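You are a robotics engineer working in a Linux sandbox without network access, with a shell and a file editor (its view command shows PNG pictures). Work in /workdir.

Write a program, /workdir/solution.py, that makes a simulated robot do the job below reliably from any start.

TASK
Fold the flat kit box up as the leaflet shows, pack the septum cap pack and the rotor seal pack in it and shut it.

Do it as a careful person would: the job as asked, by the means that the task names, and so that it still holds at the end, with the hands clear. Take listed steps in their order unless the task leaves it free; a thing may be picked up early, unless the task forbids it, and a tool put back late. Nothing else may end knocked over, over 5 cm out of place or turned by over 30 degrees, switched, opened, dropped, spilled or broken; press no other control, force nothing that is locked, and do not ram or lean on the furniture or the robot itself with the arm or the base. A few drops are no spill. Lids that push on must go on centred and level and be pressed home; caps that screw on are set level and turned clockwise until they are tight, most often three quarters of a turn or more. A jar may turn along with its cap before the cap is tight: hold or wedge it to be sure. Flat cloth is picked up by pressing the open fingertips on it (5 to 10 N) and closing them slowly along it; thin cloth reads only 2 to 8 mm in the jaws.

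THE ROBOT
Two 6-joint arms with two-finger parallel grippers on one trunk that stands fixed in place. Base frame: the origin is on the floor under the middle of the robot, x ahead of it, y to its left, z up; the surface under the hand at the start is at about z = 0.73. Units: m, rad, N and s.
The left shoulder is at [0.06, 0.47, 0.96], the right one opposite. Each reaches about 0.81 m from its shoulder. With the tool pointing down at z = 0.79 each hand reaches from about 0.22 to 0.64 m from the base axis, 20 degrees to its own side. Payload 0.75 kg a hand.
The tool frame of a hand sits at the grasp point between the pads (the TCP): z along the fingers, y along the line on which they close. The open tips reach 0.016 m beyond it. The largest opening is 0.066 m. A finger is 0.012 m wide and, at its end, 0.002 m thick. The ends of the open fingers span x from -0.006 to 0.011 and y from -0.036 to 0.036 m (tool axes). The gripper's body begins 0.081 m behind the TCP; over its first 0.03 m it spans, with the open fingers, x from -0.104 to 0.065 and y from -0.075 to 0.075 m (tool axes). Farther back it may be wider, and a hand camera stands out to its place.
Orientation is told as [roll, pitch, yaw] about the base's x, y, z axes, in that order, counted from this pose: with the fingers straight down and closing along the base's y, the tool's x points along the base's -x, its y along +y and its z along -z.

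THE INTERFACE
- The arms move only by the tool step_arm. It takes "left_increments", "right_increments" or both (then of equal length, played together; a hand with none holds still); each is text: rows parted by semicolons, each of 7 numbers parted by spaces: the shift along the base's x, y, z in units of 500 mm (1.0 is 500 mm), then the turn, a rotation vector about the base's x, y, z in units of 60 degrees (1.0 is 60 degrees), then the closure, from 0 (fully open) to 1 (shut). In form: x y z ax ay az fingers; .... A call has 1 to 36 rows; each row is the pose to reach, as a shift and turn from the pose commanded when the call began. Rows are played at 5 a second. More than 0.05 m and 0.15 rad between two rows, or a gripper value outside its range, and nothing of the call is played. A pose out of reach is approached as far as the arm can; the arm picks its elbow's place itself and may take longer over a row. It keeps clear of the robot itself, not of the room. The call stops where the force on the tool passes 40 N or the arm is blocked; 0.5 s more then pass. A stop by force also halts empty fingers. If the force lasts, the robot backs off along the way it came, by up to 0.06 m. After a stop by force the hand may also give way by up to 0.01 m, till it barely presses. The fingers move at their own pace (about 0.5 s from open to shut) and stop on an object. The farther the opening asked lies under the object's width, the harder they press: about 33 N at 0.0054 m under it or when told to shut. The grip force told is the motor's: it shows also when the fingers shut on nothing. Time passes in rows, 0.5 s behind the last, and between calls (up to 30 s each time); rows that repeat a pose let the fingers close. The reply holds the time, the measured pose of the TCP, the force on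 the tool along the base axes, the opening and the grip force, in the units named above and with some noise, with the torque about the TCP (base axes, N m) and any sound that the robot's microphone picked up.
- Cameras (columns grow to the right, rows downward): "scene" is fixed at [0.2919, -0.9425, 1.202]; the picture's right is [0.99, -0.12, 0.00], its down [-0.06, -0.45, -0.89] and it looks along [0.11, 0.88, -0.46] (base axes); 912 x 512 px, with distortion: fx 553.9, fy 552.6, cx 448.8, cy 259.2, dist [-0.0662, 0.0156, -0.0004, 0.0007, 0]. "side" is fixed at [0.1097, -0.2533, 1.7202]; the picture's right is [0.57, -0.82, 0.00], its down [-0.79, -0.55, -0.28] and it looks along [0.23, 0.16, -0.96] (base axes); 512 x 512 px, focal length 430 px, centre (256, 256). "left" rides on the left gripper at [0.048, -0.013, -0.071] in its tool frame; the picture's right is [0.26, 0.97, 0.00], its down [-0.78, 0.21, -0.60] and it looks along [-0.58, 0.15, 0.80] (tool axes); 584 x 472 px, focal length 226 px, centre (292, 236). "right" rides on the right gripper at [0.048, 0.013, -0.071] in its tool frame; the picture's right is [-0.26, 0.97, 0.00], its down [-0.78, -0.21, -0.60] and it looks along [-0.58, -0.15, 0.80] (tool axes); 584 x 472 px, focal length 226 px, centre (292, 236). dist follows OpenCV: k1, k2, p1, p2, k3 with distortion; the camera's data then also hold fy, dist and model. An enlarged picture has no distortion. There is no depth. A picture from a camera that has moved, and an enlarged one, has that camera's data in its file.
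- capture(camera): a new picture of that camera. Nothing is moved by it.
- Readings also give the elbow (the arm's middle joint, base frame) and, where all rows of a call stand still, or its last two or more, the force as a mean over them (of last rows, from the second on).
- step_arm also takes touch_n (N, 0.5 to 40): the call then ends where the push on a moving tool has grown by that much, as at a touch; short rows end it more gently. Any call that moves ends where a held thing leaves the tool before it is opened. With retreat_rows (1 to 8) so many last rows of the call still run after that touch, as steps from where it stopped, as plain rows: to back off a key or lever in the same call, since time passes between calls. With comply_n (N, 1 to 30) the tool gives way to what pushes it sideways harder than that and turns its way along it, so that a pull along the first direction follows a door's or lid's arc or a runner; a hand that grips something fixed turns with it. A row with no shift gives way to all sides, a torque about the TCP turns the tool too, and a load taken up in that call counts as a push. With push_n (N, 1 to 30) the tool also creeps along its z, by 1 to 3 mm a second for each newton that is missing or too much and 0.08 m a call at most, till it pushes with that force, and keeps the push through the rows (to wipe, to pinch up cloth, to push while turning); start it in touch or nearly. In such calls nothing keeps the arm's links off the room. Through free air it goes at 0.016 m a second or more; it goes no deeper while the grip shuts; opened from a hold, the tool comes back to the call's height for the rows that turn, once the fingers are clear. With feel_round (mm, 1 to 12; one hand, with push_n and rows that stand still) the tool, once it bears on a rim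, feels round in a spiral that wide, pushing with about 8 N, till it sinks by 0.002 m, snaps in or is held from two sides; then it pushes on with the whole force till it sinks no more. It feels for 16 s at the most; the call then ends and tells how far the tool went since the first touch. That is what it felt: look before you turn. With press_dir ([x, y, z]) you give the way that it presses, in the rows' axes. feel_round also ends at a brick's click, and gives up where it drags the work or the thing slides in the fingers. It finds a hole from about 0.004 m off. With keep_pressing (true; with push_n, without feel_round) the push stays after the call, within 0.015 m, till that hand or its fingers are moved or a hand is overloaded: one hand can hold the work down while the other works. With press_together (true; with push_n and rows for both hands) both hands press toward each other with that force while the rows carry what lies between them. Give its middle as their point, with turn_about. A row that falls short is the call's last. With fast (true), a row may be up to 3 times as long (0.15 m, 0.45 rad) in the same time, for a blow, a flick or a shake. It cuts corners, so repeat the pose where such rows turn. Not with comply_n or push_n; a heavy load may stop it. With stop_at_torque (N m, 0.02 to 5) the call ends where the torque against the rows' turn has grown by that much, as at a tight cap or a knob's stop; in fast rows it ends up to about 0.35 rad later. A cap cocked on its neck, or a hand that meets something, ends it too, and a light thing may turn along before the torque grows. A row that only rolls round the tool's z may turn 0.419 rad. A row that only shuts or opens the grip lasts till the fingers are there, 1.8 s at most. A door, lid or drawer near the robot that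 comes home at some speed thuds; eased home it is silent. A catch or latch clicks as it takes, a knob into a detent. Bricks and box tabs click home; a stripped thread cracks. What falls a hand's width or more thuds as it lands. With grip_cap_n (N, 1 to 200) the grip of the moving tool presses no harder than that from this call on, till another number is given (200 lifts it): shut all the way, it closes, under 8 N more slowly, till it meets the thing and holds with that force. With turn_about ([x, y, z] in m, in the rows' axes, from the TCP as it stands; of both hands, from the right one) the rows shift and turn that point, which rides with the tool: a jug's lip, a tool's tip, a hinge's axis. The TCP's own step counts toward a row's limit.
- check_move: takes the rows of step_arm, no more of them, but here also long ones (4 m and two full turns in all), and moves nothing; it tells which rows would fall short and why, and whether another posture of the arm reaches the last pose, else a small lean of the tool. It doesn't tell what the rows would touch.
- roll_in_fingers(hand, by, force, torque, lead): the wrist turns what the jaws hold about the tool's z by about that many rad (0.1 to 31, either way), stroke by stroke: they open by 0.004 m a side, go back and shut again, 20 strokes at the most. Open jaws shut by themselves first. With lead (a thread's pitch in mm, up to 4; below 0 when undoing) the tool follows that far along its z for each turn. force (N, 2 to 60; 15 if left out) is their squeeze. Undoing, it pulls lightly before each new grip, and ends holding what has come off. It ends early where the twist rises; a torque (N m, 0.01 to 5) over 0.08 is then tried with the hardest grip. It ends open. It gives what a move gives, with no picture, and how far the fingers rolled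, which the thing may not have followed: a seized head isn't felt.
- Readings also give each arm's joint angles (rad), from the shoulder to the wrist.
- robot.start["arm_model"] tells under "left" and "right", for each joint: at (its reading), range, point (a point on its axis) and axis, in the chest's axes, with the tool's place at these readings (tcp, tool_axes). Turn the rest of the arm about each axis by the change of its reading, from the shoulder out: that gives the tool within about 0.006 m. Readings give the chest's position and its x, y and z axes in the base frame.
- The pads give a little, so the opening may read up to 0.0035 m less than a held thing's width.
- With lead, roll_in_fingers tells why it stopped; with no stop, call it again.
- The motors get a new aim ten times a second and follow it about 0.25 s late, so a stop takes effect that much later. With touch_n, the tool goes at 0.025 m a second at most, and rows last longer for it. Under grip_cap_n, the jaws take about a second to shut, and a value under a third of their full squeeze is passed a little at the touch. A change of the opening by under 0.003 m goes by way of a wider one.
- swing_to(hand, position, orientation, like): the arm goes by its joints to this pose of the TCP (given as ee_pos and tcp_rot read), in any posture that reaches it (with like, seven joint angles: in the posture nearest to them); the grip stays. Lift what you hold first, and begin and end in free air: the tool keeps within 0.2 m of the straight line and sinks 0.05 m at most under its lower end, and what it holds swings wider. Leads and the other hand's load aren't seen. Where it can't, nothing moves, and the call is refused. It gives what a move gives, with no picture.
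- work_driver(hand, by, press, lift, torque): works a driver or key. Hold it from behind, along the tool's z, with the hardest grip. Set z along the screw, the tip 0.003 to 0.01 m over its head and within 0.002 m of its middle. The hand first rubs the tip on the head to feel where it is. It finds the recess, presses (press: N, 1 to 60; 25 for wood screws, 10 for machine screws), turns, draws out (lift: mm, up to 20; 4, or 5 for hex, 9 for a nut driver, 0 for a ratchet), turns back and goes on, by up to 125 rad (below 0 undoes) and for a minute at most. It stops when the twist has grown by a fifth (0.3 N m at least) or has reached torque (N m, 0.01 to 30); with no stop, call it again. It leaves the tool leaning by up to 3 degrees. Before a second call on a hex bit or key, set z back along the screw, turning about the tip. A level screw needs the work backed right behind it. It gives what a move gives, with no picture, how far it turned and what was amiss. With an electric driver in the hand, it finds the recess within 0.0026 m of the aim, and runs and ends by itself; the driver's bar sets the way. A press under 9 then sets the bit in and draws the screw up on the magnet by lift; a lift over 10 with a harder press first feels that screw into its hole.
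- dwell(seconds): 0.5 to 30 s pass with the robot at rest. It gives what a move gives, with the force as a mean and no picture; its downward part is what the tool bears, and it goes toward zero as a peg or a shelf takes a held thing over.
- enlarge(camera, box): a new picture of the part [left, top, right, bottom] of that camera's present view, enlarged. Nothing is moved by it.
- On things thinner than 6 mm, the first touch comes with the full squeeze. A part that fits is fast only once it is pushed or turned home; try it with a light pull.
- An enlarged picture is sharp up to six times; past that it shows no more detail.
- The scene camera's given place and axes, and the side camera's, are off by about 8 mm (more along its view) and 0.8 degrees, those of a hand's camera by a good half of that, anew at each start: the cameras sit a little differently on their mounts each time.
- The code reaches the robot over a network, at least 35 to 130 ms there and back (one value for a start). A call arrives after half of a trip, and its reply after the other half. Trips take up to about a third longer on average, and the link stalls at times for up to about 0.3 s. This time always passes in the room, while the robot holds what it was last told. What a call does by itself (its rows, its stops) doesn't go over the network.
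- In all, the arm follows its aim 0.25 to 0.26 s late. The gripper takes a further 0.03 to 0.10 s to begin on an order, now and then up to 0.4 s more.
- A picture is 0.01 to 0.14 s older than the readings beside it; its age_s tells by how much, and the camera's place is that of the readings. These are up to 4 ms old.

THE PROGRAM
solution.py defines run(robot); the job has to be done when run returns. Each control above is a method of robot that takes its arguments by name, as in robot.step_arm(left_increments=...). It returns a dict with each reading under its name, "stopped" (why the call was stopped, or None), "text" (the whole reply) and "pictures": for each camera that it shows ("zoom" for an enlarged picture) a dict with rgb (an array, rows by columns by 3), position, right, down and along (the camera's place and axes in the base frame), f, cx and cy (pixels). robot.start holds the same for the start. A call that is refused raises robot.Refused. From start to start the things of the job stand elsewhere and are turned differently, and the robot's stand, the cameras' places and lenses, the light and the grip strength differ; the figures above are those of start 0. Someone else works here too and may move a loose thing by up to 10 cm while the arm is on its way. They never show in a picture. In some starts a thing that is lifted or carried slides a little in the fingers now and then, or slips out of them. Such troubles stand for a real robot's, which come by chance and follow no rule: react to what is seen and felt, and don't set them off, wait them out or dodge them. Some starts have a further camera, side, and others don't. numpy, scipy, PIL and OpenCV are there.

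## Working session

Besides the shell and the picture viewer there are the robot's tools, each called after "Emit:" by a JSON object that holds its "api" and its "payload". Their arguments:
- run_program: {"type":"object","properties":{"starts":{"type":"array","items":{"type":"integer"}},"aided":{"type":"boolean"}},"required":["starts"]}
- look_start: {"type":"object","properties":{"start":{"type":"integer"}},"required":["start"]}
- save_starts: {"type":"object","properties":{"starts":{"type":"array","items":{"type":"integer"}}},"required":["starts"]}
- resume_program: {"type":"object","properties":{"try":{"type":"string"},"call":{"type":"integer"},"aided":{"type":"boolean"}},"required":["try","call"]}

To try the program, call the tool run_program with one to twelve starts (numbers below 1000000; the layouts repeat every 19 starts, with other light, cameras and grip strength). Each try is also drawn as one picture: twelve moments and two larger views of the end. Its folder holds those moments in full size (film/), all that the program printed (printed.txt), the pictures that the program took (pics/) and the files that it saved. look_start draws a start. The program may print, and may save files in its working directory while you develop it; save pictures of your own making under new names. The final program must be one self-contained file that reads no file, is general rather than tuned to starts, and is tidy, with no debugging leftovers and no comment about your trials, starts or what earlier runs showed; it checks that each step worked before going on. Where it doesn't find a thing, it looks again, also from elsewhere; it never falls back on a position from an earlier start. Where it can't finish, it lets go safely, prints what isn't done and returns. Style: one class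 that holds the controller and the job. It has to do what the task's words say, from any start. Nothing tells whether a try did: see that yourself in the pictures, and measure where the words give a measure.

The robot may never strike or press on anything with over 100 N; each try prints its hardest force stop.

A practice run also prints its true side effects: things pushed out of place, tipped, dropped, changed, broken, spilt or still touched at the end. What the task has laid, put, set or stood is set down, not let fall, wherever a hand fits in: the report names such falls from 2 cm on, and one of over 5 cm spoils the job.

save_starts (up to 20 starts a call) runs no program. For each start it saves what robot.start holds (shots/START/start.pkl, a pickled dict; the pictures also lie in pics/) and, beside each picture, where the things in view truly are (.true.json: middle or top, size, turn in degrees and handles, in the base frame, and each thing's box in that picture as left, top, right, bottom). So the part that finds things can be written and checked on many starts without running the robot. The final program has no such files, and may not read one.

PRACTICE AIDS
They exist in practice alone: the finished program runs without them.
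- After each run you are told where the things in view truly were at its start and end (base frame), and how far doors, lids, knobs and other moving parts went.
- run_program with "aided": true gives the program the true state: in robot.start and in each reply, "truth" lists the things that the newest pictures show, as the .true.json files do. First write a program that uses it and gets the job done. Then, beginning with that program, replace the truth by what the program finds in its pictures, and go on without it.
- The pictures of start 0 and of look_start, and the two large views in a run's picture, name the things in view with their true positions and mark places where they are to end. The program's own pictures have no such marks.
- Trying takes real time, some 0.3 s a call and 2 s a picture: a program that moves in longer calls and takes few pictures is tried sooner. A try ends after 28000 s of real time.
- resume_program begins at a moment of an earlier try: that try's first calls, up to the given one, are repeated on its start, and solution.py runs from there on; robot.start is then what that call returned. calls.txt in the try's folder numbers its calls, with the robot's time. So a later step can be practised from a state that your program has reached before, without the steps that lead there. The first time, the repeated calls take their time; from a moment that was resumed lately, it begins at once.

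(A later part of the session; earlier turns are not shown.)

```bash
cd /workdir; cat src/arms.py
```

```text
class KitBoxJob:
    """Arm control, vision and the steps of the job. A move that can't go on raises
    RuntimeError; the step that it belongs to then looks again and tries anew."""

    def __init__(self, robot):
        self.robot, self.reading = robot, robot.start
        self.errors = {hand: np.zeros(17) for hand in HANDS}
        self.bias = {hand: np.zeros(6) for hand in HANDS}
        self.drift = {hand: np.zeros(6) for hand in HANDS}    # the way each joint last went
        self.aim, self.sent = {}, {}
        for hand in HANDS:
            self.settle(hand, self.width(hand))
        self.holding = {}                                     # hand -> spot that it presses on
        self.clicked = False
        self.box = np.zeros(3)                                # x, y, yaw
        self.fold = {name: 0.0 for name in PANELS}            # hinge angles
        self.packs = {}                                       # name -> x, y, yaw
        self.skim = {}                                        # panel -> roll for the next crease
        self.focus = 0.0                                      # box y of the present work

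    # ------------------------------------------------------------------ arm control

    def joints(self, hand):
        return np.delete(np.array(self.reading[f"{hand}_joint angles"], float), 2)

    def tip(self, hand):
        return forward(hand, self.joints(hand), self.errors[hand])

    def tcp(self, hand):
        """The TCP's pose as the robot reads it."""
        R = Rotation.from_euler("xyz", self.reading[f"{hand}_tcp_rot"]).as_matrix() @ TOOL_DOWN
        return np.array(self.reading[f"{hand}_ee_pos"]) * 1000 - TABLE, R

    def width(self, hand):
        return self.reading[f"{hand}_gripper_width"] * 1000

    def grip(self, hand):
        return self.reading[f"{hand}_grip_force"]

    def load(self, hand):
        return np.linalg.norm(self.reading[f"{hand}_contact_force"])

    def miss(self, hand):
        return self.tip(hand)[0] - self.aim[hand]["p"]

    def settle(self, hand, gap):
        """Takes the hand's measured pose as its aim, as the robot does after a stop."""
        p, R = self.tip(hand)
        self.aim[hand] = dict(p=p, R=R, gap=gap, force=np.zeros(6))
        self.sent[hand] = self.tcp(hand)

    def solve(self, hand, way):
        q = inverse(hand, way["p"], way["R"], self.errors[hand])
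        if q is None:
            raise RuntimeError("out of reach")
        return q

    def reaches(self, hand, way):
        q = inverse(hand, way["p"], way["R"], self.errors[hand])
        hull = way["p"] + HAND_HULL @ way["R"].T
        return (q is not None and (q > LOWEST).all() and (q < HIGHEST).all()
                and hull[:, 2].min() > 8
                and not ((hull[:, 0] < PLATFORM_X) & (hull[:, 2] < PLATFORM_Z)).any())

    def rows(self, hand, ways):
        """Commands that take the soft joints through the ways despite sag, friction and load."""
        rows, aim = [], self.aim[hand]
        before = self.solve(hand, aim)
        for way in ways:
            goal = {key: way.get(key, aim[key]) for key in aim}
            if abs(goal["gap"] - aim["gap"]) < GAP_STEP - 0.01:
                goal["gap"] = aim["gap"]
            goal["force"] = np.r_[goal["force"], np.zeros(6)][:6]
            shift, turn = goal["p"] - aim["p"], rotation_vector(goal["R"] @ aim["R"].T)
            load = goal["force"] - aim["force"]
            count = int(np.ceil(max(way.get("rows", 1), np.linalg.norm(turn) / 0.125,
                                    np.linalg.norm(shift) / (0.2 * way.get("speed", 160)),
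                                    np.linalg.norm(load[:3]) / 6.01)))
            for part in np.arange(1, count + 1) / count:
                q = self.solve(hand, dict(p=aim["p"] + shift * part,
                                          R=rotation(turn * part) @ aim["R"]))
                self.drift[hand] = np.clip(self.drift[hand] + (q - before) / 0.002, -1, 1)
                before = q
                band = DEAD_BAND + [0, 0.012 * (np.sin(q[1] + ELBOW_OFFSET) - 0.55), 0, 0, 0, 0]
                order = q + band * self.drift[hand] + self.bias[hand] - sag(q)
                force = aim["force"] + load * part
                if force.any():
                    order += jacobian(hand, q).T @ force / STIFFNESS
                p, R = forward(hand, order)
                rows.append((p - R @ TIP, R, goal["gap"]))
            aim = goal
        self.aim[hand] = aim
        return rows

    def play(self, paths, **options):
        """Plays the ways of one or both hands. False if something slipped from the jaws."""
        plans = {hand: self.rows(hand, ways) for hand, ways in paths.items()}
        steps, last = [], {hand: self.sent[hand] for hand in plans}
        for i in range(max(map(len, plans.values()))):
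            row = {hand: plan[min(i, len(plan) - 1)] for hand, plan in plans.items()}
            change = {hand: (p - last[hand][0], rotation_vector(R @ last[hand][1].T))
                      for hand, (p, R, _) in row.items()}
            count = 1 + int(max(max(np.linalg.norm(shift) / 48, np.linalg.norm(turn) / 0.146)
                                for shift, turn in change.values()))
            for part in np.arange(1, count + 1) / count:
                steps.append({hand: (last[hand][0] + shift * part,
                                     rotation(turn * part) @ last[hand][1], row[hand][2])
                              for hand, (shift, turn) in change.items()})
            last = row
        for first in range(0, len(steps), 36):
            call, texts = steps[first:first + 36], {}
            for hand in plans:
                p0, R0 = self.sent[hand]
                texts[f"{hand}_increments"] = ";".join(
                    " ".join(f"{value:.5f}" for value in (
                        *(p - p0) / 500, *rotation_vector(R @ R0.T) / np.radians(60),
                        np.clip(1 - gap / OPEN, 0, 1)))
                    for p, R, gap in (step[hand] for step in call))
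                self.sent[hand] = call[-1][hand][:2]
            self.reading = self.robot.step_arm(**texts, **options)
            stopped = self.reading["stopped"]
            self.clicked |= "click" in self.reading["text"]
            if stopped or "out of reach" in self.reading["text"]:
                for hand in HANDS if stopped else plans:
                    self.settle(hand, self.width(hand))
                    self.holding.pop(hand, None)
                if "held thing" in (stopped or ""):
                    return False
                raise RuntimeError(stopped or "out of reach")
        return True

    def move(self, hand, *ways, **options):
        return self.play({hand: ways}, **options)

    def trim(self, hand):
        """Adds what the joints now fall short of their aim to all further commands."""
        self.bias[hand] = self.bias[hand] + self.solve(hand, self.aim[hand]) - self.joints(hand)

    def insist(self, hand, tolerance=2.5):
        """Pushes on where the card holds the hand back from its aim."""
        for _ in range(2):
            if np.linalg.norm(self.miss(hand)) > tolerance:
                self.trim(hand)
                self.move(hand, dict(rows=1))

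    def route(self, hand, way, height):
        """Ways that lift the hand to a free height, take it across and down to the way."""
        self.holding.pop(hand, None)
        start, goal = (dict(p=np.r_[end["p"][:2], max(end["p"][2], height)], R=end["R"])
                       for end in (self.aim[hand], way))
        ways = [dict(force=np.zeros(6))] if self.aim[hand]["force"].any() else []
        if start["p"][2] > self.aim[hand]["p"][2] + 1:
            ways.append(start)
        a, b = self.solve(hand, start), self.solve(hand, goal)
        for q in np.linspace(a, b, int(np.abs(b - a).max() / 0.1) + 3)[1:]:
            p, R = forward(hand, q, self.errors[hand])
            ways.append(dict(p=np.r_[p[:2], max(p[2], height)], R=R, gap=way["gap"]))
        return ways + [dict(p=way["p"], R=way["R"], speed=120)]

    def travel(self, hand, way, height=90):
        """Goes through free air to just above the way and takes out the joints' lag."""
        self.move(hand, *self.route(hand, dict(way, p=way["p"] + 6 * UP), height))
        self.trim(hand)

    def pad(self, hand, x, y, z, azimuth=0, gap=0, finger=0, roll=0, lean=0, order=None,
            push=0, pull=0, frame=None, **more):
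        """The way that puts a fingertip at x, y of the box, with its lowest corner at z.

        The jaws close along the azimuth; finger is 1 for the one toward it, -1 for the other
        and 0 for their middle. roll raises finger 1, lean tips the hand toward its shoulder.
        The fingertip presses down with push and along the azimuth with pull. order is the
        opening asked for where it is less than the gap that a held thing leaves.
        """
        frame = self.box if frame is None else frame
        out = yawed(frame[2] + azimuth)[:, 0]
        ahead = np.cross(UP, out)
        ahead *= np.sign(ahead @ (placed(frame, [0, 0, 0]) - SHOULDER[hand]))
        across = out * cos(roll) + UP * sin(roll)
        along = (out * sin(roll) - UP * cos(roll)) * cos(lean) + ahead * sin(lean)
        R = np.column_stack([np.cross(across, along), across, along])
        if R[:, 0] @ ahead > 0:
            R = R * [-1, -1, 1]
        arm, force = finger * gap / 2 * across, pull * out - push * UP
        return dict(p=placed(frame, [x, y, z + 6 * abs(R[2, 0])]) - arm, R=R,
                    gap=gap if order is None else order,
                    force=np.r_[force, np.cross(arm, force)], **more)

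    def reachable(self, hand, options):
        """The first of the lists of ways that the hand reaches throughout."""
        for ways in options:
            if all(self.reaches(hand, way) for way in ways):
                return ways
        raise RuntimeError("out of reach")

    def leaning(self, hand, place, keys, leans):
        """place with the first of the leans at which the hand reaches all the keys."""
        for lean in leans:
            if all(self.reaches(hand, place(*key, lean=lean)) for key in keys):
                return partial(place, lean=lean)
        raise RuntimeError("out of reach")

    def hover(self, hand, y):
        """The way above the box's middle line from which the hand's camera overlooks y."""
        frame = [*placed(self.box, [0, y, 0])[:2], 0]
        return self.reachable(hand, (
            [self.pad(hand, x, SIDE[hand] * back, 115, gap=OPEN, lean=lean, frame=frame)]
            for back in (95, 140, 50, 185, 0) for x in (0, -50, 50, 100)
            for lean in (10, 20, 30, 40)))[0]

    def stand_aside(self, hand):
        self.move(hand, *self.route(hand, self.hover(hand, 130 if hand == "left" else -200), 90))

    def hold(self, hand, x, y, leans=(38, 30, 45), z=CARD, force=18, gap=OPEN):
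        """Presses both fingertips on a spot of the box, unless they are there already."""
        if self.holding.get(hand) == (x, y):
            return
        at = self.leaning(hand, partial(self.pad, hand, gap=gap), [(x, y, z), (x, y, 90)], leans)
        self.travel(hand, at(x, y, z + 3))
        self.move(hand, at(x, y, z, speed=30), at(x, y, z, push=force))
        self.holding[hand] = (x, y)
```

```bash
cd /workdir; cat src/steps.py
```

```text
    # ------------------------------------------------------------------ moving things about

    def bring_box(self, goal, slack=10):
        """Moves the box to where the hands reach what comes next, unless it is there."""
        goal, walled = np.array(goal, float), self.fold["far side"] > 58
        shift, turn = np.hypot(*(goal - self.box)[:2]), abs(goal[2] - self.box[2])
        if max(shift, 3 * turn) < (slack if walled else 18):
            return
        if walled:
            self.lead_box(goal)
        else:
            self.slide_box(goal)
        self.box = goal
        self.look()

    def lead_box(self, goal):
        """Takes the box by its far side wall and moves it to the goal."""
        def at(frame, z, gap=0, out=0, lean=0):
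            return self.pad("right", 81.5 + out, -15, z, gap=gap, lean=lean, frame=frame)

        at = self.leaning("right", at, [(frame, z) for frame in (self.box, goal) for z in (26, 90)],
                          (15, 22, 29, 36, 5))
        out = 40 * cos(self.fold["far side"])
        self.stand_aside("left")
        self.travel("right", at(self.box, 26, 44, out))
        self.move("right", at(self.box, 26, 44, out), dict(at(self.box, 26), rows=3))
        if self.width("right") > 0.3 and self.move("right", at(self.box, 29),
                                                   dict(at(goal, 29), speed=70), dict(rows=1)):
            self.insist("right", 1.5)
            self.move("right", dict(p=self.aim["right"]["p"] - 3 * UP))
        self.move("right", dict(gap=30, rows=2), dict(p=self.aim["right"]["p"] + 60 * UP))

    def slide_box(self, goal):
        """Draws the flat blank to the goal with both hands pressed on it."""
        starts = {}
        for hand, y, leans in (("left", 140, (25, 32, 40, 46)), ("right", -170, (25, 15, 32, 5))):
            options = (
                [self.pad(hand, x, y * part, z, gap=20, lean=lean, frame=frame)
                 for frame in (self.box, goal) for z in (CARD, 90)]
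                for part in (1, 0.7, 0.4) for x in (0, 30, -30, 55, -55) for lean in leans)
            starts[hand] = self.reachable(hand, options)[0]
        for hand, way in starts.items():
            self.travel(hand, dict(way, p=way["p"] + 3 * UP))
            ahead = (carried(way, self.box, goal)["p"] - way["p"]) @ (way["p"] - SHOULDER[hand]) > 0
            self.move(hand, dict(way, speed=30), dict(force=-(7 if ahead else 10) * UP))
        frames = between([self.box * [1, 1, 6], goal * [1, 1, 6]], 12)[1:]
        self.drag({hand: [carried(self.aim[hand], self.box, frame / [1, 1, 6]) for frame in frames]
                   for hand in HANDS})

    def drag(self, paths):
        """Plays ways under pressure, pulls on until friction gives way, and lifts off."""
        self.play({hand: ways + [dict(rows=2)] for hand, ways in paths.items()})
        ends = {hand: self.aim[hand]["p"] for hand in paths}
        for _ in range(6):
            short = {hand: (ends[hand] - self.tip(hand)[0]) * [1, 1, 0] for hand in paths}
            pulls = {hand: [dict(p=self.aim[hand]["p"] + d * (1 + 4 / np.linalg.norm(d)), speed=60)]
                     for hand, d in short.items() if np.linalg.norm(d) > 5 and self.load(hand) < 24}
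            if not pulls:
                break
            self.play(pulls)
        eased = {hand: self.aim[hand]["p"] + self.miss(hand) * [1, 1, 0] for hand in paths}
        self.play({hand: [dict(p=p, rows=2), dict(force=np.zeros(6)), dict(p=p + 70 * UP)]
                   for hand, p in eased.items()})

    def grasps(self, name):
        """Ways in which the left hand can take a pack across its width, leaning ones first."""
        for lean in (15, 22, 5):
            for half_turn in (0, 180):
                R = yawed(self.packs[name][2] + half_turn) @ about_y(-np.radians(lean)) @ TOOL_DOWN
                way = dict(p=np.r_[self.packs[name][:2], 6], R=R, gap=OPEN)
                if all(self.reaches("left", dict(way, p=way["p"] + z * UP)) for z in (0, 70)):
                    yield way

    def draw_nearer(self, name):
        """Draws a pack toward the left shoulder with the fingertips pressed on its top."""
        x, y, _ = self.packs[name]
        away = np.array([x, y]) - SHOULDER["left"][:2]
        frame = np.array([x, y, np.degrees(np.arctan2(away[1], away[0])) + 90])
        at = self.leaning("left", partial(self.pad, "left", gap=20, frame=frame),
                          [(0, 0, 20), (0, 0, 70)], (15, 25, 33, 40, 47))
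        top, distance = PACKS[name][2], np.linalg.norm(away) - 545
        self.travel("left", at(0, 0, top + 3), 70)
        self.move("left", at(0, 0, top, speed=30), at(0, 0, top, push=7))
        self.drag({"left": [at(0, max(distance, 30), top, push=7, speed=60)]})

    def carry(self, name, goals, floor, clearance):
        """Picks a pack up and sets it down at the first of the goals that the hand reaches."""
        frame, width = self.packs[name], PACKS[name][1]
        lift = clearance * UP
        for goal, take in ((goal, take) for goal in goals for take in self.grasps(name)):
            put = carried(dict(take, p=take["p"] + floor * UP), frame, goal)
            if all(self.reaches("left", dict(put, p=put["p"] + up)) for up in (0, lift)):
                break
        else:
            return self.draw_nearer(name)
        self.travel("left", take, 70)
        self.move("left", dict(take, speed=40), dict(gap=0, rows=3), grip_cap_n=15)
        if abs(self.width("left") - width) > 6:
            self.move("left", dict(gap=OPEN, rows=2), dict(p=take["p"] + 60 * UP), grip_cap_n=200)
            return
        over = dict(put, p=put["p"] + (clearance - floor) * UP, gap=0)
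        if self.move("left", *self.route("left", over, over["p"][2])):
            self.trim("left")
            self.move("left", dict(rows=1), dict(p=put["p"] + 8 * UP, speed=60),
                      dict(p=put["p"] - UP, speed=25), dict(rows=1))
        self.move("left", dict(gap=width + 9, rows=3),
                  dict(p=np.r_[self.aim["left"]["p"][:2], 80], speed=100), grip_cap_n=200)

    def out_of_the_way(self, name, frame, margin=0):
        length, width, _ = np.array(PACKS[name]) / 2 + margin
        corners = placed(frame, [(x, y, 0) for x in (length, -length) for y in (width, -width)])
        fingers = placed(frame, [(0, 50, 0), (0, -50, 0)])
        return (all(y > np.interp(x, (375, 385, 430, 440, 500, 510), (200, 162, 162, 130, 130, 70))
                    for x, y, _ in corners) and all(x > 485 or y > 125 for x, y, _ in fingers))

    def put_aside(self, name):
        """Parks a pack beyond the box, or first the other one if that takes up all the room."""
        for name, other in permutations(sorted(PACKS, key=name.__ne__)):
            spots = [np.array([x, y, yaw], float) for x in (470, 480, 490, 575, 585, 595)
                     for y in range(110, 190, 10) for yaw in (0, -35, 90, 180, 145, -90)]
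            spots = [spot for spot in spots if self.out_of_the_way(name, spot, 4)
                     and np.hypot(*(spot - self.packs[other])[:2]) > 98]
            spots.sort(key=lambda spot: np.hypot(*(spot[:2] - SHOULDER["left"][:2])))
            if spots:
                return self.carry(name, spots, 0, 32)

    # ------------------------------------------------------------------ folding

    def across(self, hand, panel, u, z, gap, roll, **options):
        """A pad pose u beyond the panel's hinge, with the jaws closing across that hinge."""
        _, hinge, outward, _ = PANELS[panel]
        azimuth = np.degrees(np.arctan2(outward[1], outward[0]))
        return self.pad(hand, *(np.array(hinge) + np.array(outward) * u), z, azimuth, gap,
                        roll=roll, **options)

    def crease(self, hand, panel, attempt):
        """Gives a flat panel its first bend. The inner finger presses on the card behind the
        hinge, the outer one squeezes the panel's edge, and the hand rolls over the inner one."""
        width, press = WIDTH[panel], self.variant.get('press', 17)
        gap = min(OPEN, width + 22)
        inner = width + 4 - gap
        at = self.leaning(hand, partial(self.across, hand, panel, finger=-1),
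                          [(inner, CARD, gap, -4), (inner, CARD, gap - 12, 38)], range(0, 35, 5))
        skim = self.skim.get(panel, -3.2)           # the outer finger just touches the table
        self.travel(hand, at(inner, CARD + 1, gap, skim))
        self.move(hand, at(inner, CARD, gap, skim, speed=30),
                  at(inner, CARD, gap, skim, push=press))
        self.move(hand, at(inner, CARD, gap - 4, skim, order=0, push=press), dict(rows=3),
                  grip_cap_n=self.variant.get('cap', 11))
        behind = self.width(hand) - width
        if behind > -2:
            out = at(1, 0, 0, 0)["p"] - at(0, 0, 0, 0)["p"]
            inner = (self.tip(hand)[0] - at(0, 0, 0, 0)["p"]) @ out - self.width(hand) / 2 - 1
            ways = []
            for angle in (2, 5, 9, 13, 18, 23, 28, 34, 40, 46, 46):
                u, z = free_edge(width, angle) + [behind, -CARD]
                roll = np.degrees(np.arctan2(z, u))
                ways.append(at(inner, CARD + 1.5 * sin(roll), np.hypot(u, z), roll, order=0,
                               push=press))
            self.move(hand, *ways)
        self.skim[panel] = skim + (0.6 if behind < 3 else -0.4 if behind > 11 else 0)
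        p = self.aim[hand]["p"]
        self.move(hand, dict(p=p + 3 * UP, gap=self.width(hand), force=np.zeros(6), rows=3),
                  dict(p=p + 8 * UP, gap=OPEN), dict(p=p + 30 * UP), grip_cap_n=200)

    def turn_over(self, hand, panel, start, top, roll=-5, leans=(14, 8, 20, 26, 0), pause=0):
        """The outer finger carries a creased panel's edge up, then pushes its face over."""
        width = WIDTH[panel]
        radius = width - 14
        u, z = free_edge(width, start)
        bite = min(z, 14)                           # how far the fingertip is below the edge
        angles = np.linspace(90, top, 2 + int(top - 90) // 9)
        arc = [(*free_edge(radius, a), np.interp(a, (80, 135), (OPEN, 32))) for a in angles]
        at = self.leaning(hand, partial(self.across, hand, panel, roll=roll, finger=1),
                          [(u + 5, 0, OPEN), (u + 5, 70, OPEN)] + arc, leans)
        self.travel(hand, at(u + 5, z - bite + 3, OPEN))
        bias, table = self.bias[hand], 0
        if bite < 14:
            self.move(hand, at(u + 5, 0, OPEN, push=3, speed=20), dict(rows=1))
            table = self.miss(hand)[2] + 0.5
        ways = [at(u + 4, z - bite + table, OPEN),
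                at(u - 1, z - bite + table, OPEN, pull=-4, rows=4)]
        for angle in range(int(start) + 4, 58, 4):
            u, z = free_edge(width, angle)
            ways.append(at(u - 1, z - bite + table, OPEN, push=-1,
                           pull=-np.interp(angle, (20, 55), (4, 2))))
        for key, angle in zip(arc, angles):
            spring = 0.75 * angle / radius
            ways.append(at(*key, pull=-spring * sin(angle), push=-spring * cos(angle), speed=60))
        self.move(hand, *ways, dict(rows=1))
        self.insist(hand)
        self.bias[hand] = bias
        clear = np.interp(top, (92, 135), (width, 22))
        self.move(hand, dict(rows=pause), *[at(*key, speed=100) for key in arc[-2::-1]],
                  at(clear, radius, OPEN, speed=100), at(clear, 70, OPEN))

    def fold_side(self, panel, attempt):
        self.focus = -20
        self.bring_box((355, -70, 0) if panel == "far side" else (402, -70, -5))
        if self.fold[panel] < 5:
            self.stand_aside("left")
            return self.crease("right", panel, attempt)
        self.hold("left", -18 * PANELS[panel][2][0], 55)
        self.turn_over("right", panel, self.fold[panel], 164 if panel == "far side" else 159, pause=15)

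    def fold_ear(self, panel, attempt):
        """Pinches an ear from above and twists it in about its hinge."""
        sx, sy = np.sign(PANELS[panel][1])
        hand, radius = ("left", 34) if sy > 0 else ("right", 30)
        self.focus = sy * 60
        self.bring_box((340, -28, 0))
        self.hold("right" if sy > 0 else "left", 0, -100 * sy)

        def at(angle, gap=0, out=0, z=30):
            heading = self.box[2] + sy * 90 + sx * sy * angle + (180 if sx > 0 else 0)
            spot = (sx * (81.5 + out - radius * sin(angle)), sy * (68.2 + radius * cos(angle)), z)
            return dict(p=placed(self.box, spot), R=yawed(heading) @ TOOL_DOWN, gap=gap)

        start, out = max(self.fold[panel], 0), 38 * cos(self.fold[PANELS[panel][0]])
        astride = at(start, 50 if start < 75 else 30, out + 20 * sin(start - self.fold[panel]))
        self.travel(hand, astride)
        self.move(hand, astride, dict(at(start, 0, out), rows=2), dict(at(start), rows=2))
        if self.width(hand) > 0.3:
            end = 152 + 3 * attempt
            self.move(hand, *[at(angle) for angle in np.linspace(start, end, 22)], dict(rows=2))
            self.move(hand, *[at(angle) for angle in np.linspace(end, 88, 10)])
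        self.move(hand, dict(gap=30, rows=2), dict(p=self.aim[hand]["p"] + 55 * UP, speed=100))

    def fold_front(self, attempt):
        self.focus = 110
        self.bring_box((340, -28, 0))
        raised, bent = self.fold["front wall"], self.fold["wall top"] + self.fold["inner wall"]
        if raised + bent >= 22:
            self.hold("right", 0, -40, gap=4)
            return (self.raise_front if raised < 35 else self.roll_front)(raised, bent)
        self.hold("right", 0, -100)
        if raised + bent < 5:
            return self.crease("left", "inner wall", attempt)
        self.turn_over("left", "inner wall", raised + bent, 92, leans=(0, 10, 20))

    def on_inner_wall(self, front, bend, radius, out=CARD / 2):
        """y and z of a point on the inner wall, out from its middle toward its outer face."""
        legs = ((48.2, front), (6.5, front + min(bend / 2, 15)), (radius, front + bend),
                (out, front + bend - 90))
        return [71.6, CARD / 2] + sum(np.array([cos(a), sin(a)]) * size for size, a in legs)

    def raise_front(self, raised, bent):
        """Pinches the inner wall and draws the front wall up by it."""
        def at(front, bend, gap=0, out=0):
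            y, z = self.on_inner_wall(front, bend, 26, 0)
            return self.pad("left", -50, y + out, z, -90, gap, roll=90 - front - bend)

        start = (raised, max(bent, 60 - raised))
        self.travel("left", at(*start, 50, 12), 110)
        self.move("left", at(*start, 50, 12), at(*start, 44, 4), dict(at(*start), rows=3))
        if self.width("left") > 0.3:
            bias = self.bias["left"]
            self.move("left", *[at(*key) for key in between([start, (92, 12)], 6)], dict(rows=1))
            self.insist("left")
            self.bias["left"] = bias
            self.move("left", *[at(*key) for key in between([(92, 12), (58, 28)], 8)])
        self.move("left", dict(gap=40, rows=2), dict(p=self.aim["left"]["p"] + 40 * UP))

    def roll_front(self, raised, bent):
        """Backs the front wall with one finger while the other rolls the inner wall over the
        ears; then the right hand presses the wall's top down until the tabs click home."""
        def at(y, z, roll, gap, lean):
            return self.pad("left", -48, y, z, -90, gap, 1, roll, lean)

        def astride(bend, radius, z, lean):
            spot = self.on_inner_wall(91, bend, radius)
            dy, dz = spot - [72.5, z]
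            return (*spot, np.degrees(np.arctan2(dz, -dy)), np.hypot(dy, dz), lean)

        keys = [(*self.on_inner_wall(raised, bent, 32, 16), 25, 0, 0)]
        for front, bend in np.linspace((raised, bent), (80, max(bent, 65)), 7):
            keys.append((*self.on_inner_wall(front, bend, 32, 3), np.interp(front, (35, 70), (25, 40)),
                         np.interp(front, (50, 72), (0, 60)), 0))
        keys.append(astride(80, 32, 28, 0))
        self.travel("left", at(*keys[0]), 110)
        bias, self.clicked = self.bias["left"], False
        self.move("left", *[at(*key) for key in between(keys, 8)], dict(rows=1))
        self.insist("left")
        for key in (astride(110, 29, 27, 0), astride(140, 27, 24, 6), astride(165, 26, 23, 12),
                    (65.5, 23, 0, 4, 12)):
            keys = [keys[-1], key]
            self.move("left", *[at(*key) for key in between(keys, 5)[1:]], dict(rows=2))
            self.insist("left")
        self.bias["left"] = bias
        if not self.clicked:
            self.move("left", dict(at(63, 23, 0, 10, 12), rows=2))
            self.hold("right", 58, 67, (45, 50), z=52, force=18, gap=20)
            for dy, gap in ((0, 4), (0, 10), (3, 10), (3, 4), (-3, 10), (-3, 4)):
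                if not self.clicked:
                    self.move("left", dict(at(68 + dy - gap / 2, 23, 0, gap, 12), rows=3))
            self.move("right", *self.route("right", self.hover("right", -60), 90))
        self.move("left", at(53, 23, 0, 30, 12), dict(rows=2), at(53, 90, 0, 30, 12))

    def fold_on_lid(self, panel, attempt):
        """Lays a wing or the flap right over onto the lid, so that it springs back to upright."""
        self.focus = -200
        self.bring_box((388 if panel == "near wing" else 362, 42, 0))
        if self.fold[panel] < 5:
            self.stand_aside("left")
            return self.crease("right", panel, attempt)
        self.hold("left", -25 * PANELS[panel][2][0], -141, (34, 37, 40))
        self.turn_over("right", panel, self.fold[panel], 172,
                       *((-18, (0, 10)) if panel == "flap" else ()))

    def on_lid(self, back, lid, distance):
        """y and z of the point on the lid's outer face at this distance from its hinge."""
        legs = ((47.8, back), (distance, back + lid), (CARD / 2, back + lid - 90))
        return [-71.7, CARD / 2] + sum(np.array([-cos(a), sin(a)]) * size for size, a in legs)

    def behind_lid(self, back, lid, distance, clear=0):
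        """The way that lays the right fingertips on the lid's outer face, or clear of it."""
        way = self.pad("right", 0, 0, 0, gap=30, lean=np.interp(back + lid, (60, 120), (52, 42)))
        normal = yawed(self.box[2]) @ [0, -sin(back + lid), -cos(back + lid)]
        p = placed(self.box, [-30, *self.on_lid(back, lid, distance)])
        return dict(way, p=p + normal * (clear + 6 * abs(normal @ way["R"][:, 0])), speed=70)

    def brace(self, lean):
        """Presses the left fingertips on the front wall so that the box can't tip forward."""
        self.hold("left", 34, 62, (lean,), z=51, force=14, gap=30)

    def tip_lid_up(self, attempt):
        """Creases the lid's hinge by swinging the lid up on its near wing."""
        def at(angle, gap):
            y, z = self.on_lid(0, angle, 92) + 24 * np.array([sin(angle), cos(angle)])
            return self.pad("right", -76, y, z, gap=gap, lean=35 - angle)

        start, top = max(self.fold["lid"], 0), 68 + 2 * attempt
        self.travel("right", at(start, 36))
        self.move("right", at(start, 36), dict(gap=0, rows=3))
        self.move("right", *[at(angle, 0) for angle in np.linspace(start, top, 14)], dict(rows=1))
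        self.move("right", *[at(angle, 0) for angle in np.linspace(top, 30, 7)],
                  dict(gap=36, rows=2), dict(p=at(30, 0)["p"] + 60 * UP))

    def sweep_lid(self, ending):
        """Comes in behind the lid and pushes close to its hinge, so that the back wall stands
        before the wings come down on the ears."""
        back, lid = self.fold["back wall"], self.fold["lid"]
        lift, start = max(0, 68 - back - lid), np.interp(back + lid, (42, 66), (120, 18))
        lifted, bent = (back + 0.15 * lift, lid + 0.85 * lift), max(lid + 10, 40)
        keys = between([(back, lid, start), (*lifted, start), (*lifted, 16),
                        (max(back + 8, 35), bent, 20), (93, bent, 38)] + ending, 6)
        near = self.behind_lid(*keys[0], clear=14)
        far = dict(near, p=near["p"] - 45 * yawed(self.box[2])[:, 1])
        self.travel("right", far, self.on_lid(back, lid, 133)[1] + 40)
        self.move("right", near, *[self.behind_lid(*key) for key in keys], dict(rows=1))

    def raise_back(self, attempt):
        self.focus = -200
        self.bring_box((384, 42, 0), 25)
        self.brace(42)
        if self.fold["back wall"] + self.fold["lid"] < 17:
            return self.tip_lid_up(attempt)
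        self.sweep_lid([])
        self.move("right", *[self.behind_lid(*key, 38) for key in between([(90, 40), (42, 30)], 7)])
        self.move("right", dict(p=self.aim["right"]["p"] - 90 * yawed(self.box[2])[:, 1]))

    def pack(self, name):
        self.focus = 0
        x, y, _ = placed(self.box, [PACK_PLACE[name], 0, 0])
        self.carry(name, [np.array([x, y, self.box[2] + yaw]) for yaw in (-90, 90)], CARD, 62)

    def shut(self, attempt):
        """Sweeps the lid over until its flap is in, frees the front wall and presses it home."""
        self.focus = 0
        self.brace(21)                              # the fingers' fronts guide the flap in
        bias = self.bias["right"]
        self.sweep_lid([(91, 64, 52), (89, 82, 64)])
        self.insist("right")
        self.holding.pop("left")
        away = self.aim["left"]["p"] + yawed(self.box[2]) @ [0, 30, 18]
        self.move("left", dict(force=np.zeros(6)), dict(p=away, speed=60), dict(p=away + 50 * UP))
        self.bias["right"] = bias
        self.move("right", dict(self.behind_lid(90, 90, 68), speed=15), dict(force=[0, 0, -6]))
        self.hold("left", 0, 48, z=52, force=14, gap=50)
        self.move("right", dict(force=np.zeros(6), rows=2), self.behind_lid(90, 90, 20, clear=70))
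        self.move("left", dict(force=np.zeros(6), rows=3),
                  dict(p=self.aim["left"]["p"] + 20 * UP, speed=25))
        self.stand_aside("left")

    # ------------------------------------------------------------------ the job

    def packed(self, name):
        x, y, yaw = self.packs[name]
        x, y, _ = yawed(-self.box[2]) @ [x - self.box[0], y - self.box[1], 0]
        return abs(x - PACK_PLACE[name]) < 14 and abs(y) < 20

    def steps(self):
        """What has to be done, in order: its name, its check and one try at it."""
        fold = self.fold
        for name in PACKS:
            yield (f"move the {name} out of the way",
                   lambda: self.out_of_the_way(name, self.packs[name]),
                   lambda attempt: self.put_aside(name))
        for panel in ("far side", "near side"):
            yield f"fold the {panel} up", lambda: fold[panel] > 80, partial(self.fold_side, panel)
        for panel in ("far back ear", "near back ear", "far front ear", "near front ear"):
            yield f"fold the {panel} in", lambda: fold[panel] > 62, partial(self.fold_ear, panel)
        yield ("roll the front wall over and lock it",
               lambda: fold["front wall"] > 82 and fold["wall top"] + fold["inner wall"] > 168,
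               self.fold_front)
        for panel in ("far wing", "flap", "near wing"):
            yield f"fold the {panel} up", lambda: fold[panel] > 84, partial(self.fold_on_lid, panel)
        yield "raise the back wall", lambda: fold["back wall"] > 24, self.raise_back
        for name in PACKS:
            yield f"pack the {name}", lambda: self.packed(name), lambda attempt: self.pack(name)
        yield "shut the lid", lambda: fold["back wall"] + fold["lid"] > 174, self.shut

    def recover(self):
        """Opens the jaws, lifts both hands and has the robot put them at known poses."""
        for hand in HANDS:
            self.settle(hand, self.width(hand))
            self.bias[hand] = np.zeros(6)
            self.holding.pop(hand, None)
            gap = min(OPEN, self.width(hand) + 15)
            for rise in (0, 0.08, 0.08):
                self.reading = self.robot.step_arm(grip_cap_n=200, **{
                    f"{hand}_increments": ";".join(f"0 0 {rise * part} 0 0 0 {1 - gap / OPEN}"
                                                   for part in (0.5, 1, 1))})
            self.swing(hand, dict(p=np.array([330, SIDE[hand] * 300, 200.0]), R=TOOL_DOWN, gap=gap))

    def swing(self, hand, way):
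        p, R = forward(hand, self.solve(hand, way))
        self.reading = self.robot.swing_to(
            hand=hand, position=list((p - R @ TIP + TABLE) / 1000),
            orientation=list(Rotation.from_matrix(R @ TOOL_DOWN).as_euler("xyz")))
        self.sent[hand], self.aim[hand] = (p - R @ TIP, R), dict(way, force=np.zeros(6))

    def work_at(self, done, action, tries=8):
        for attempt in range(tries):
            if done():
                break
            try:
                action(attempt)
            except RuntimeError:
                self.recover()
            self.look()
        return done()
```

```bash
cd /workdir; cat dev/aid.py; cat solution.py; for s in 1 3; do echo "== $s"; grep -n "roll_front" runs/055_start$s/trace.txt | head -24 | cut -c1-330; done
```

```text
# development harness: the job class with truth in place of vision, plus logs and recorded pictures
import numpy as np,pickle,cv2,traceback,os,sys
sys.path.insert(0,'/workdir/dev')
np.set_printoptions(precision=1,suppress=True,linewidth=200)
SRC=os.environ.get('SRC') or ('src' if os.path.isdir('src') else '/workdir/src')
def load(parts=('head','arms','steps')):
    g={}; exec(compile('\n'.join(open(f'{SRC}/{p}.py').read() for p in parts),'core','exec'),g); return g
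globals().update({k:v for k,v in load().items() if k[:2]!='__'})
import box as OB, lib as OL
TN={n:n.replace('far','left').replace('near','right').replace('wing','lid wing').replace('flap','lid flap') for n in PANELS if n!='floor'}
OLD={n:k for n,t in TN.items() for k,v in OB.TRUE.items() if v==t}
PIV=dict(front=(0,71.6),top=(0,119.8),inner=(0,126.3),back=(0,-71.7),lid=(0,-119.5),side=(81.5,0),bear=(106.2,-68.2),fear=(106.2,68.2),wing=(76.8,-186.4),flap=(0,-252.4))
SHORT={n:''.join(w[0] for w in n.split()) for n in PANELS}; SHORT.update({'flap':'flap','lid':'lid','front wall':'front','back wall':'back','wall top':'top','inner wall':'in'})
def truth_pose(N):
    A={OLD[n]:N[t]['now'] for n,t in TN.items() if t in N}; F=OB.frames(A); a=[]; b=[]
    for k,v in OB.TRUE.items():
        ch=[]; p=OB.PAN[k][0]
        while p!='base': ch.append(p); p=OB.PAN[p][0]
        if v in N and all(c in A for c in ch):
            p=PIV[k.strip('+-')]; a.append(complex(*(F[k]@[p[0]*(-1 if k[-1]=='-' else 1),p[1],1.5,1])[:2])); b.append(complex(*N[v]['pivot'][:2])*1000)
    t=N['flat kit box']; a=np.array(a+[0]); b=np.array(b+[complex(*t['centre'][:2])*1000])
    r=np.sum((b-b.mean())*np.conj(a-a.mean()))+1e4*np.exp(1j*np.radians(t['yaw']-180)); r/=abs(r); o=b.mean()-r*a.mean()
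    return np.array([o.real,o.imag,np.degrees(np.angle(r))])
class Spy:
    def __init__(s,rb,job): s._rb=rb; s._job=job; s.start=rb.start; s.Refused=rb.Refused
    def __getattr__(s,k):
        f=getattr(s._rb,k)
        def g(**kw): r=f(**kw); s._job.heard(k,kw,r); return r
        return g
class Aided(KitBoxJob):
    local=False; record=True; variant={}
    def __init__(s,robot,logf=None):
        s.T={}; s.n=0; s.shown={}; s.logf=logf or open('log.txt','a'); s.tracef=open('trace.txt','w'); s.looks=[]; s.raw=robot; s.tag=''; s.t=0; s.fresh={}
        s.local=type(robot).__name__=='Sim' and not robot.cams; s.note(robot.start)
        super().__init__(Spy(robot,s))
    def log(s,*a): print(*a,file=s.logf,flush=True); print('#',*a,file=s.tracef,flush=True)
    def note(s,r):
        for t in r.get('truth') or []: s.T[t['name'].replace('flat kit box ','')]=s.fresh[t['name'].replace('flat kit box ','')]=t
    def angles(s): return {n:s.T[t]['now'] for n,t in TN.items() if t in s.T}
    def changed(s,key):
        P=s.shown.setdefault(key,{}); C={k:v for k,v in s.angles().items() if abs(v-P.get(k,0))>1.5}; P.update(C); return ' '.join(f'{SHORT[k]}={v:.0f}' for k,v in C.items())
    def heard(s,k,kw,r):
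        s.n+=1; s.note(r); s.t=r.get('time_s',s.t)
        tx=' | '.join(l for l in r.get('text','').split('\n') if l and not l.startswith(('time_s','left_','right_','chest','left joints','right joints','stops so far')))
        if tx and k not in('capture','enlarge') and 'limit at' not in tx: s.log('   TEXT',s.n,tx[:130])
    def play(s,paths,**o):
        who=[f.name for f in traceback.extract_stack() if f.filename=='core' and f.name not in('move','play','work_at','<lambda>')][-2:]
        try: return super().play(paths,**o)
        finally:
            R=yawed(s.box[2]); t=s.T.get('flat kit box'); L=f"{s.n} {'/'.join(who)}"
            for h in paths: L+=f" {h[0]} at{(R.T@(s.aim[h]['p']-[*s.box[:2],0])).round().astype(int)} e{(R.T@s.miss(h)).round().astype(int)} dR{np.degrees(R.T@rotation_vector(s.tip(h)[1]@s.aim[h]['R'].T)).round(1)} F{np.linalg.norm(s.reading[h+'_contact_force']):.0f} w{s.width(h):.1f}/{s.aim[h]['gap']:.1f} g{s.grip(h):.0f}"
            if t: L+=f" box{(R.T@(np.array(t['centre'])*1000-[*s.box[:2],732])).round().astype(int)}"+(f" tilt{t['tilt']}" if t['tilt'] else '')
            print(L.replace('[ ','[').replace('  ',' '),s.changed('trace'),file=s.tracef,flush=True)
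            if s.local and who and s.raw.want(who): s.raw.snap(f'{s.n} {who[-1]}',(placed(s.box,s.raw.centre)+TABLE)/1000,**s.raw.view)
    def zoom(s,cam,pic,P):
        u=OL.proj(pic,(P+TABLE)/1000); d=((P+TABLE)/1000-pic['position'])@pic['along']; u=u[d>.04]; H,W=pic['rgb'].shape[:2]
        a=np.clip(u.min(0),0,[W-20,H-20]); b=np.clip(u.max(0),a+20,[W,H]); return s.robot.enlarge(camera=cam,box=[*map(float,a),*map(float,b)])['pictures']['zoom']
    def keep(s,pics,tag):
        for p in pics.values(): p['rgb']=cv2.imencode('.jpg',p['rgb'],[cv2.IMWRITE_JPEG_QUALITY,96,cv2.IMWRITE_JPEG_SAMPLING_FACTOR,cv2.IMWRITE_JPEG_SAMPLING_FACTOR_444])[1]
        s.looks.append(dict(tag=tag,n=s.n,pics=pics,reading={k:v for k,v in s.reading.items() if k not in('pictures','truth')},errors=dict(s.errors),box=s.box.copy(),fold=dict(s.fold),packs=dict(s.packs),T=dict(s.fresh),holding=dict(s.holding)))
        os.makedirs('looks',exist_ok=True); pickle.dump(s.looks[-1],open(f'looks/{s.n:04d}.pkl','wb'))
    def truth(s):
        s.box=truth_pose(s.fresh if 'flat kit box' in s.fresh else s.T); s.fold.update(s.angles())
        for n in PACKS:
            if n in s.T: s.packs[n]=np.array([*np.array(s.T[n]['centre'][:2])*1000,s.T[n]['yaw']])
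    def position(s):
        ways={}
        for h in HANDS:
            if h in s.holding: continue
            y=max(s.focus,60) if h=='left' else min(s.focus,-20) if s.fold['back wall']<8 else -200
            if len(s.holding): y=max(y,90) if h=='left' else min(y,-40)
            ways[h]=s.route(h,s.hover(h,y),90)
        if ways: s.play(ways)
    def look(s):
        s.position(); pics={}; s.fresh={}
        if s.local: s.robot.capture(camera='scene')
        else:
            if 'side' in s.raw.start.get('pictures',{}): s.robot.capture(camera='side')
            if s.record:
                for h in HANDS: pics[h]=dict(s.robot.capture(camera=h)['pictures'][h])
                pics['scene']=dict(s.zoom('scene',s.raw.start['pictures']['scene'],placed(s.box,[(x,y,z) for x in(-150,170) for y in(-310,230) for z in(0,60)]+[(0,-150,190)])))
            else: s.robot.capture(camera='scene')
        s.truth(); s.log(f'{s.n} t={s.t:.0f} {s.tag}:',s.changed('look'),s.box.round())
        if pics: s.keep(pics,s.tag)
    def survey(s):
        s.truth()
        for h in HANDS: s.swing(h,dict(p=np.array([330,SIDE[h]*300,220.]),R=TOOL_DOWN,gap=s.aim[h]['gap']))
        if not s.local: s.calibrate()
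        s.tag='survey'; s.look()
    def calibrate(s):
        import ctl as OC
        pose=np.r_[s.box[:2]/1000,np.radians(s.box[2])]; SC=np.r_[[1]*6,[1000]*3,[1]*3,[1000]*3,1,1]
        for h in('right','left'):
            sg=SIDE[h]; y0=-70 if h=='right' else 110; obs=[]; th=np.zeros(17)
            for x,y,z,tl,az,ro in [(0,0,150,10,50,0),(-30,0,110,15,0,60),(40,20,90,25,60,120),(20,-50,80,25,130,70),(-40,-10,70,20,90,-20),(60,-20,70,30,80,-60),(-60,0,60,10,20,30),(30,0,60,30,20,80)]:
                w=dict(p=placed(s.box,[x,y0-sg*y,z]),R=OC.aim(tl,-sg*az,-sg*ro),gap=OPEN); d=(SHOULDER[h]-w['p'])*[1,1,0]; d*=10/np.linalg.norm(d)
                for i in range(30):
                    if s.reaches(h,w) and w['p'][0]>255: break
                    w['p']=w['p']+(d if np.hypot(*(w['p']-SHOULDER[h])[:2])>480 else [8,0,4])
                else: continue
                try: s.move(h,*s.route(h,w,55))
                except RuntimeError: s.recover(); continue
                s.fresh={}; pic=s.robot.capture(camera=h)['pictures'][h]; p,R=s.tcp(h); d=dict(h=h,q=s.joints(h),p=(p+TABLE)/1000,R=R,c=pic['position'])
                x0=OC.campred(d,th); x,A,I=OB.fitcam(OB.moved(pic,x0),pose,*((.004,.02) if len(obs)>3 else (.012,.07)))
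                d['x']=np.r_[x0[:3]+x[:3],OL.vr(OL.rv(x[3:])@OL.rv(x0[3:]))]; d['L']=np.linalg.cholesky(np.linalg.inv(np.linalg.inv(A)+np.diag([.0005**2]*3+[.002**2]*3))).T
                obs.append(d); qd=s.solve(h,s.aim[h])
                th=least_squares(lambda th:np.concatenate([d['L']@(OC.campred(d,th)-d['x']) for d in obs]+[th/OC.SIGC]),th,x_scale=OC.SIGC,loss='soft_l1',f_scale=2).x
                s.errors[h]=th*SC; s.aim[h]['p'],s.aim[h]['R']=forward(h,qd,s.errors[h]); s.keep({h:dict(pic)},'calib')
            s.move(h,*s.route(h,dict(p=np.array([330,sg*300,220.]),R=TOOL_DOWN,gap=OPEN),90)); s.log(h,len(obs),(th*1000).round().astype(int))
    def recover(s):
        sys.exc_info()[0] and s.log("   FAIL",traceback.format_exc().strip().split('\n')[-1][14:].replace('the force on the tool passed its limit at','').replace('stopped in ','')[:28],'/'.join([f.name for f in traceback.extract_tb(sys.exc_info()[2]) if f.name not in('move','play')][1:])); super().recover()
    def job(s,first='',last=None,tries=8,go_on=False):
        s.survey(); on=not first
        for name,done,act in s.steps():
            on=on or first in name
            if on:
                s.tag=name.replace('fold the ','').replace('roll the front wall over and lock it','front').replace(' out of the way','')
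                if not s.work_at(done,act,tries if 'shut' not in name else 2):
                    s.log('NOT DONE',name)
                    if not go_on: return
            if last and last in name: return
        s.log('ALL DONE')
import sys,os
sys.path.insert(0,'/workdir/dev')
from aid import *
def run(robot):
    s=Aided(robot); st=int(os.getcwd().split('start')[-1]); s.variant=dict(cap={1:12.5,3:12.5,17:12.5}.get(st,11))
    s.job(tries=7,go_on=False); s.recover()
== 1
169:245 roll_front/travel l at[-48 133 73] e[-2 -1 1] dR[-0.8 0.1 -0.3] F6 w0.1/0.0 g26 box[0 0 -1] 
170:246 fold_front/roll_front l at[-48 55 45] e[3 -1 4] dR[-0.2 0.3 0. ] F21 w50.0/49.0 g2 box[0 0 -1] front=93 top=11 in=60 fs=80 ffe=112 ns=81 nfe=114
171:247 roll_front/insist l at[-48 55 45] e[4 -2 4] dR[-0.7 -0.  0.4] F17 w50.2/49.0 g2 box[0 0 -1] ffe=123 nfe=128
172:248 roll_front/insist l at[-48 55 45] e[4 -2 2] dR[-0.4 -0.5 0.5] F13 w49.8/49.0 g3 box[0 0 -1] in=62 fs=78 ffe=120
173:249 fold_front/roll_front l at[-48 57 37] e[5 -1 7] dR[-0.9 -0.7 0.7] F34 w37.7/37.0 g6 box[0 0 -1] front=92 top=14 in=82 ffe=97 nfe=98
174:250 roll_front/insist l at[-44 57 43] e[0 0 0] dR[0. 0. 0.] F6 w37.4/37.4 g5 box[1 0 -1] in=85 fs=80
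175:#    FAIL row 1 (left hand):  40 N (th fold_front/roll_front/insist
180:266 roll_front/travel l at[-48 117 84] e[-2 3 -3] dR[0.4 0.3 -0.1] F4 w0.1/0.0 g26 box[0 0 -1] 
181:267 fold_front/roll_front l at[-48 55 45] e[4 -1 5] dR[-0.5 -0.2 0.2] F19 w49.4/49.0 g2 box[0 0 -1] front=94 top=7 in=64 ffe=111 nfe=113
182:268 roll_front/insist l at[-48 55 45] e[4 -1 4] dR[-0.5 -0.1 0.3] F16 w49.3/49.0 g2 box[1 0 -1] fs=78 ffe=120 ns=79 nfe=123
183:269 roll_front/insist l at[-48 55 45] e[4 -1 2] dR[-0.6 -0.1 0.5] F13 w49.3/49.0 g2 box[1 0 -1] in=68 ffe=114 nfe=117
184:270 fold_front/roll_front l at[-48 57 37] e[4 -1 6] dR[-0.6 -0.2 1.2] F25 w38.7/37.0 g11 box[1 0 -1] front=92 in=88 fs=80 ffe=97 nfe=98
185:271 roll_front/insist l at[-48 57 37] e[5 -1 5] dR[-0.7 -0.2 0.6] F32 w38.6/37.0 g10 box[1 0 -1] top=9
186:272 roll_front/insist l at[-48 57 37] e[4 -2 5] dR[-0.6 -0.5 0.2] F37 w38.3/37.0 g10 box[1 0 -1] in=91 ns=81
187:273 fold_front/roll_front l at[-48 62 31] e[4 0 4] dR[-0.5 -0.9 0. ] F13 w26.1/24.7 g8 box[1 -1 -1] top=16 in=116 fs=84 ffe=91 ns=84 nfe=91
188:274 roll_front/insist l at[-48 62 31] e[3 0 3] dR[-0.2 -0.7 0.1] F17 w25.6/24.7 g6 box[1 -1 -1] 
189:275 roll_front/insist l at[-48 62 31] e[3 0 1] dR[-0.5 -0.2 0.1] F18 w25.9/24.7 g7 box[1 0 -1] top=20 in=118
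190:276 fold_front/roll_front l at[-48 67 28] e[2 -3 3] dR[-0.3 -0.8 -1.5] F19 w22.3/13.9 g29 box[1 -1 -1] front=90 top=24 in=123 fs=86 ns=86
191:277 roll_front/insist l at[-48 67 28] e[2 -2 3] dR[-0.7 -1. -0.9] F14 w22.0/13.9 g29 box[1 -1 -1] in=125
192:278 roll_front/insist l at[-48 67 28] e[3 -2 3] dR[-0.9 -0.2 0.1] F13 w22.0/13.9 g28 box[1 -1 -1] 
194:279 fold_front/roll_front l at[-45 64 32] e[0 0 0] dR[0. 0. 0.] F18 w21.1/21.1 g32 box[1 0 -1] top=28
195:#    FAIL out of reach fold_front/roll_front
203:295 roll_front/travel l at[-48 92 85] e[-2 3 -1] dR[0.2 0.4 0.1] F5 w0.0/0.0 g24 box[0 0 -1] 
204:296 fold_front/roll_front l at[-46 85 56] e[0 0 0] dR[0. 0. 0.] F1 w60.4/60.4 g0 box[3 -2 -1] front=27 top=21 in=104 fs=88 ns=88 nfe=81
== 3
154:232 roll_front/travel l at[-48 130 76] e[-1 -1 1] dR[-0.6 0.1 0.3] F6 w0.0/0.0 g22 box[0 0 -1] 
155:233 fold_front/roll_front l at[-48 55 45] e[3 -1 3] dR[-0.3 -0.4 0.1] F13 w49.4/49.0 g0 box[0 0 -1] front=92 top=15 in=62 fs=80 ffe=100 ns=82 nfe=103
156:234 roll_front/insist l at[-48 55 45] e[3 -1 2] dR[-0.6 -0.1 0.2] F13 w49.8/49.0 g2 box[0 0 -1] ffe=104 nfe=108
157:235 roll_front/insist l at[-48 55 45] e[3 0 2] dR[-0.3 0.4 0.5] F10 w49.7/49.0 g2 box[0 0 -1] in=63 ffe=100 nfe=103
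159:236 fold_front/roll_front l at[-47 57 37] e[0 0 0] dR[0. 0. 0.] F2 w37.5/37.5 g1 box[0 0 -1] top=11 in=102 ffe=91 nfe=91
160:237 fold_front/roll_front l at[-48 62 31] e[2 -2 9] dR[-0.6 -0.8 -0. ] F3 w26.7/24.7 g13 box[1 -1 0] front=90 in=112 fs=83
161:238 roll_front/insist l at[-48 62 31] e[1 -2 8] dR[-0.7 -0.8 -0.1] F11 w26.0/24.7 g6 box[1 -1 -1] in=113
162:239 roll_front/insist l at[-48 62 31] e[1 -3 7] dR[-1. -0.6 -0.2] F21 w26.0/24.7 g6 box[1 -1 -1] top=13
163:240 fold_front/roll_front l at[-48 67 28] e[3 -8 9] dR[-1.4 -1.5 -1.5] F15 w20.7/13.9 g29 box[2 -4 0] top=16 in=121 fs=85 ns=85
164:241 roll_front/insist l at[-48 67 28] e[2 -7 10] dR[-1.5 -0.5 -0.1] F14 w20.4/13.9 g27 box[2 -4 0] top=19
165:242 roll_front/insist l at[-48 67 28] e[3 -7 9] dR[-1.3 -0.4 -0.1] F19 w19.3/13.9 g30 box[2 -4 0] in=125
167:243 fold_front/roll_front l at[-45 60 36] e[0 0 0] dR[0. 0. 0.] F28 w18.0/18.0 g19 box[2 -4 0] top=26 fs=86 ns=86
168:#    FAIL out of reach fold_front/roll_front
183:272 roll_front/travel l at[-48 94 85] e[-1 1 -1] dR[0.2 0. -0.2] F7 w0.1/0.0 g26 box[0 0 -1] 
184:273 fold_front/roll_front l at[-39 89 36] e[0 0 0] dR[0. 0. 0.] F11 w49.0/49.0 g0 box[13 -14 -1] front=28 ffe=79 nfe=79
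185:#    FAIL row 15 (right hand):  40 N ( fold_front/roll_front
190:289 roll_front/travel l at[-48 112 79] e[0 1 -1] dR[0.3 0. -0.1] F5 w0.0/0.0 g23 box[0 0 -1] 
191:290 fold_front/roll_front l at[-48 55 45] e[4 11 -8] dR[1.4 -0.3 0. ] F24 w50.2/49.0 g10 box[0 -1 -1] front=53 top=6 in=96
192:291 roll_front/insist l at[-48 55 45] e[4 6 -7] dR[0.8 0.2 0.8] F24 w51.8/49.0 g14 box[2 -3 -1] front=56 top=5 nfe=81
193:292 roll_front/insist l at[-48 55 45] e[4 6 -6] dR[0.6 0.3 1.1] F19 w52.6/49.0 g18 box[2 -4 -1] front=58 top=3 in=93 ffe=81
194:293 fold_front/roll_front l at[-48 57 37] e[4 2 -2] dR[0.2 1. 1.1] F17 w44.4/37.0 g31 box[2 -4 1] tilt1 front=56 top=-1 in=112 fs=82 ffe=85 ns=83 nfe=83
195:294 roll_front/insist l at[-48 57 37] e[2 2 -3] dR[0.3 1.1 1. ] F12 w44.3/37.0 g31 box[2 -4 1] tilt1 
196:295 roll_front/insist l at[-48 57 37] e[3 2 -3] dR[0.3 0.8 1.4] F13 w44.3/37.0 g31 box[2 -5 0] tilt1 
197:296 fold_front/roll_front l at[-48 62 31] e[3 -4 5] dR[-1.2 0.3 1.7] F22 w43.3/24.7 g28 box[2 -4 1] tilt2 in=115 back=2 fs=84
```

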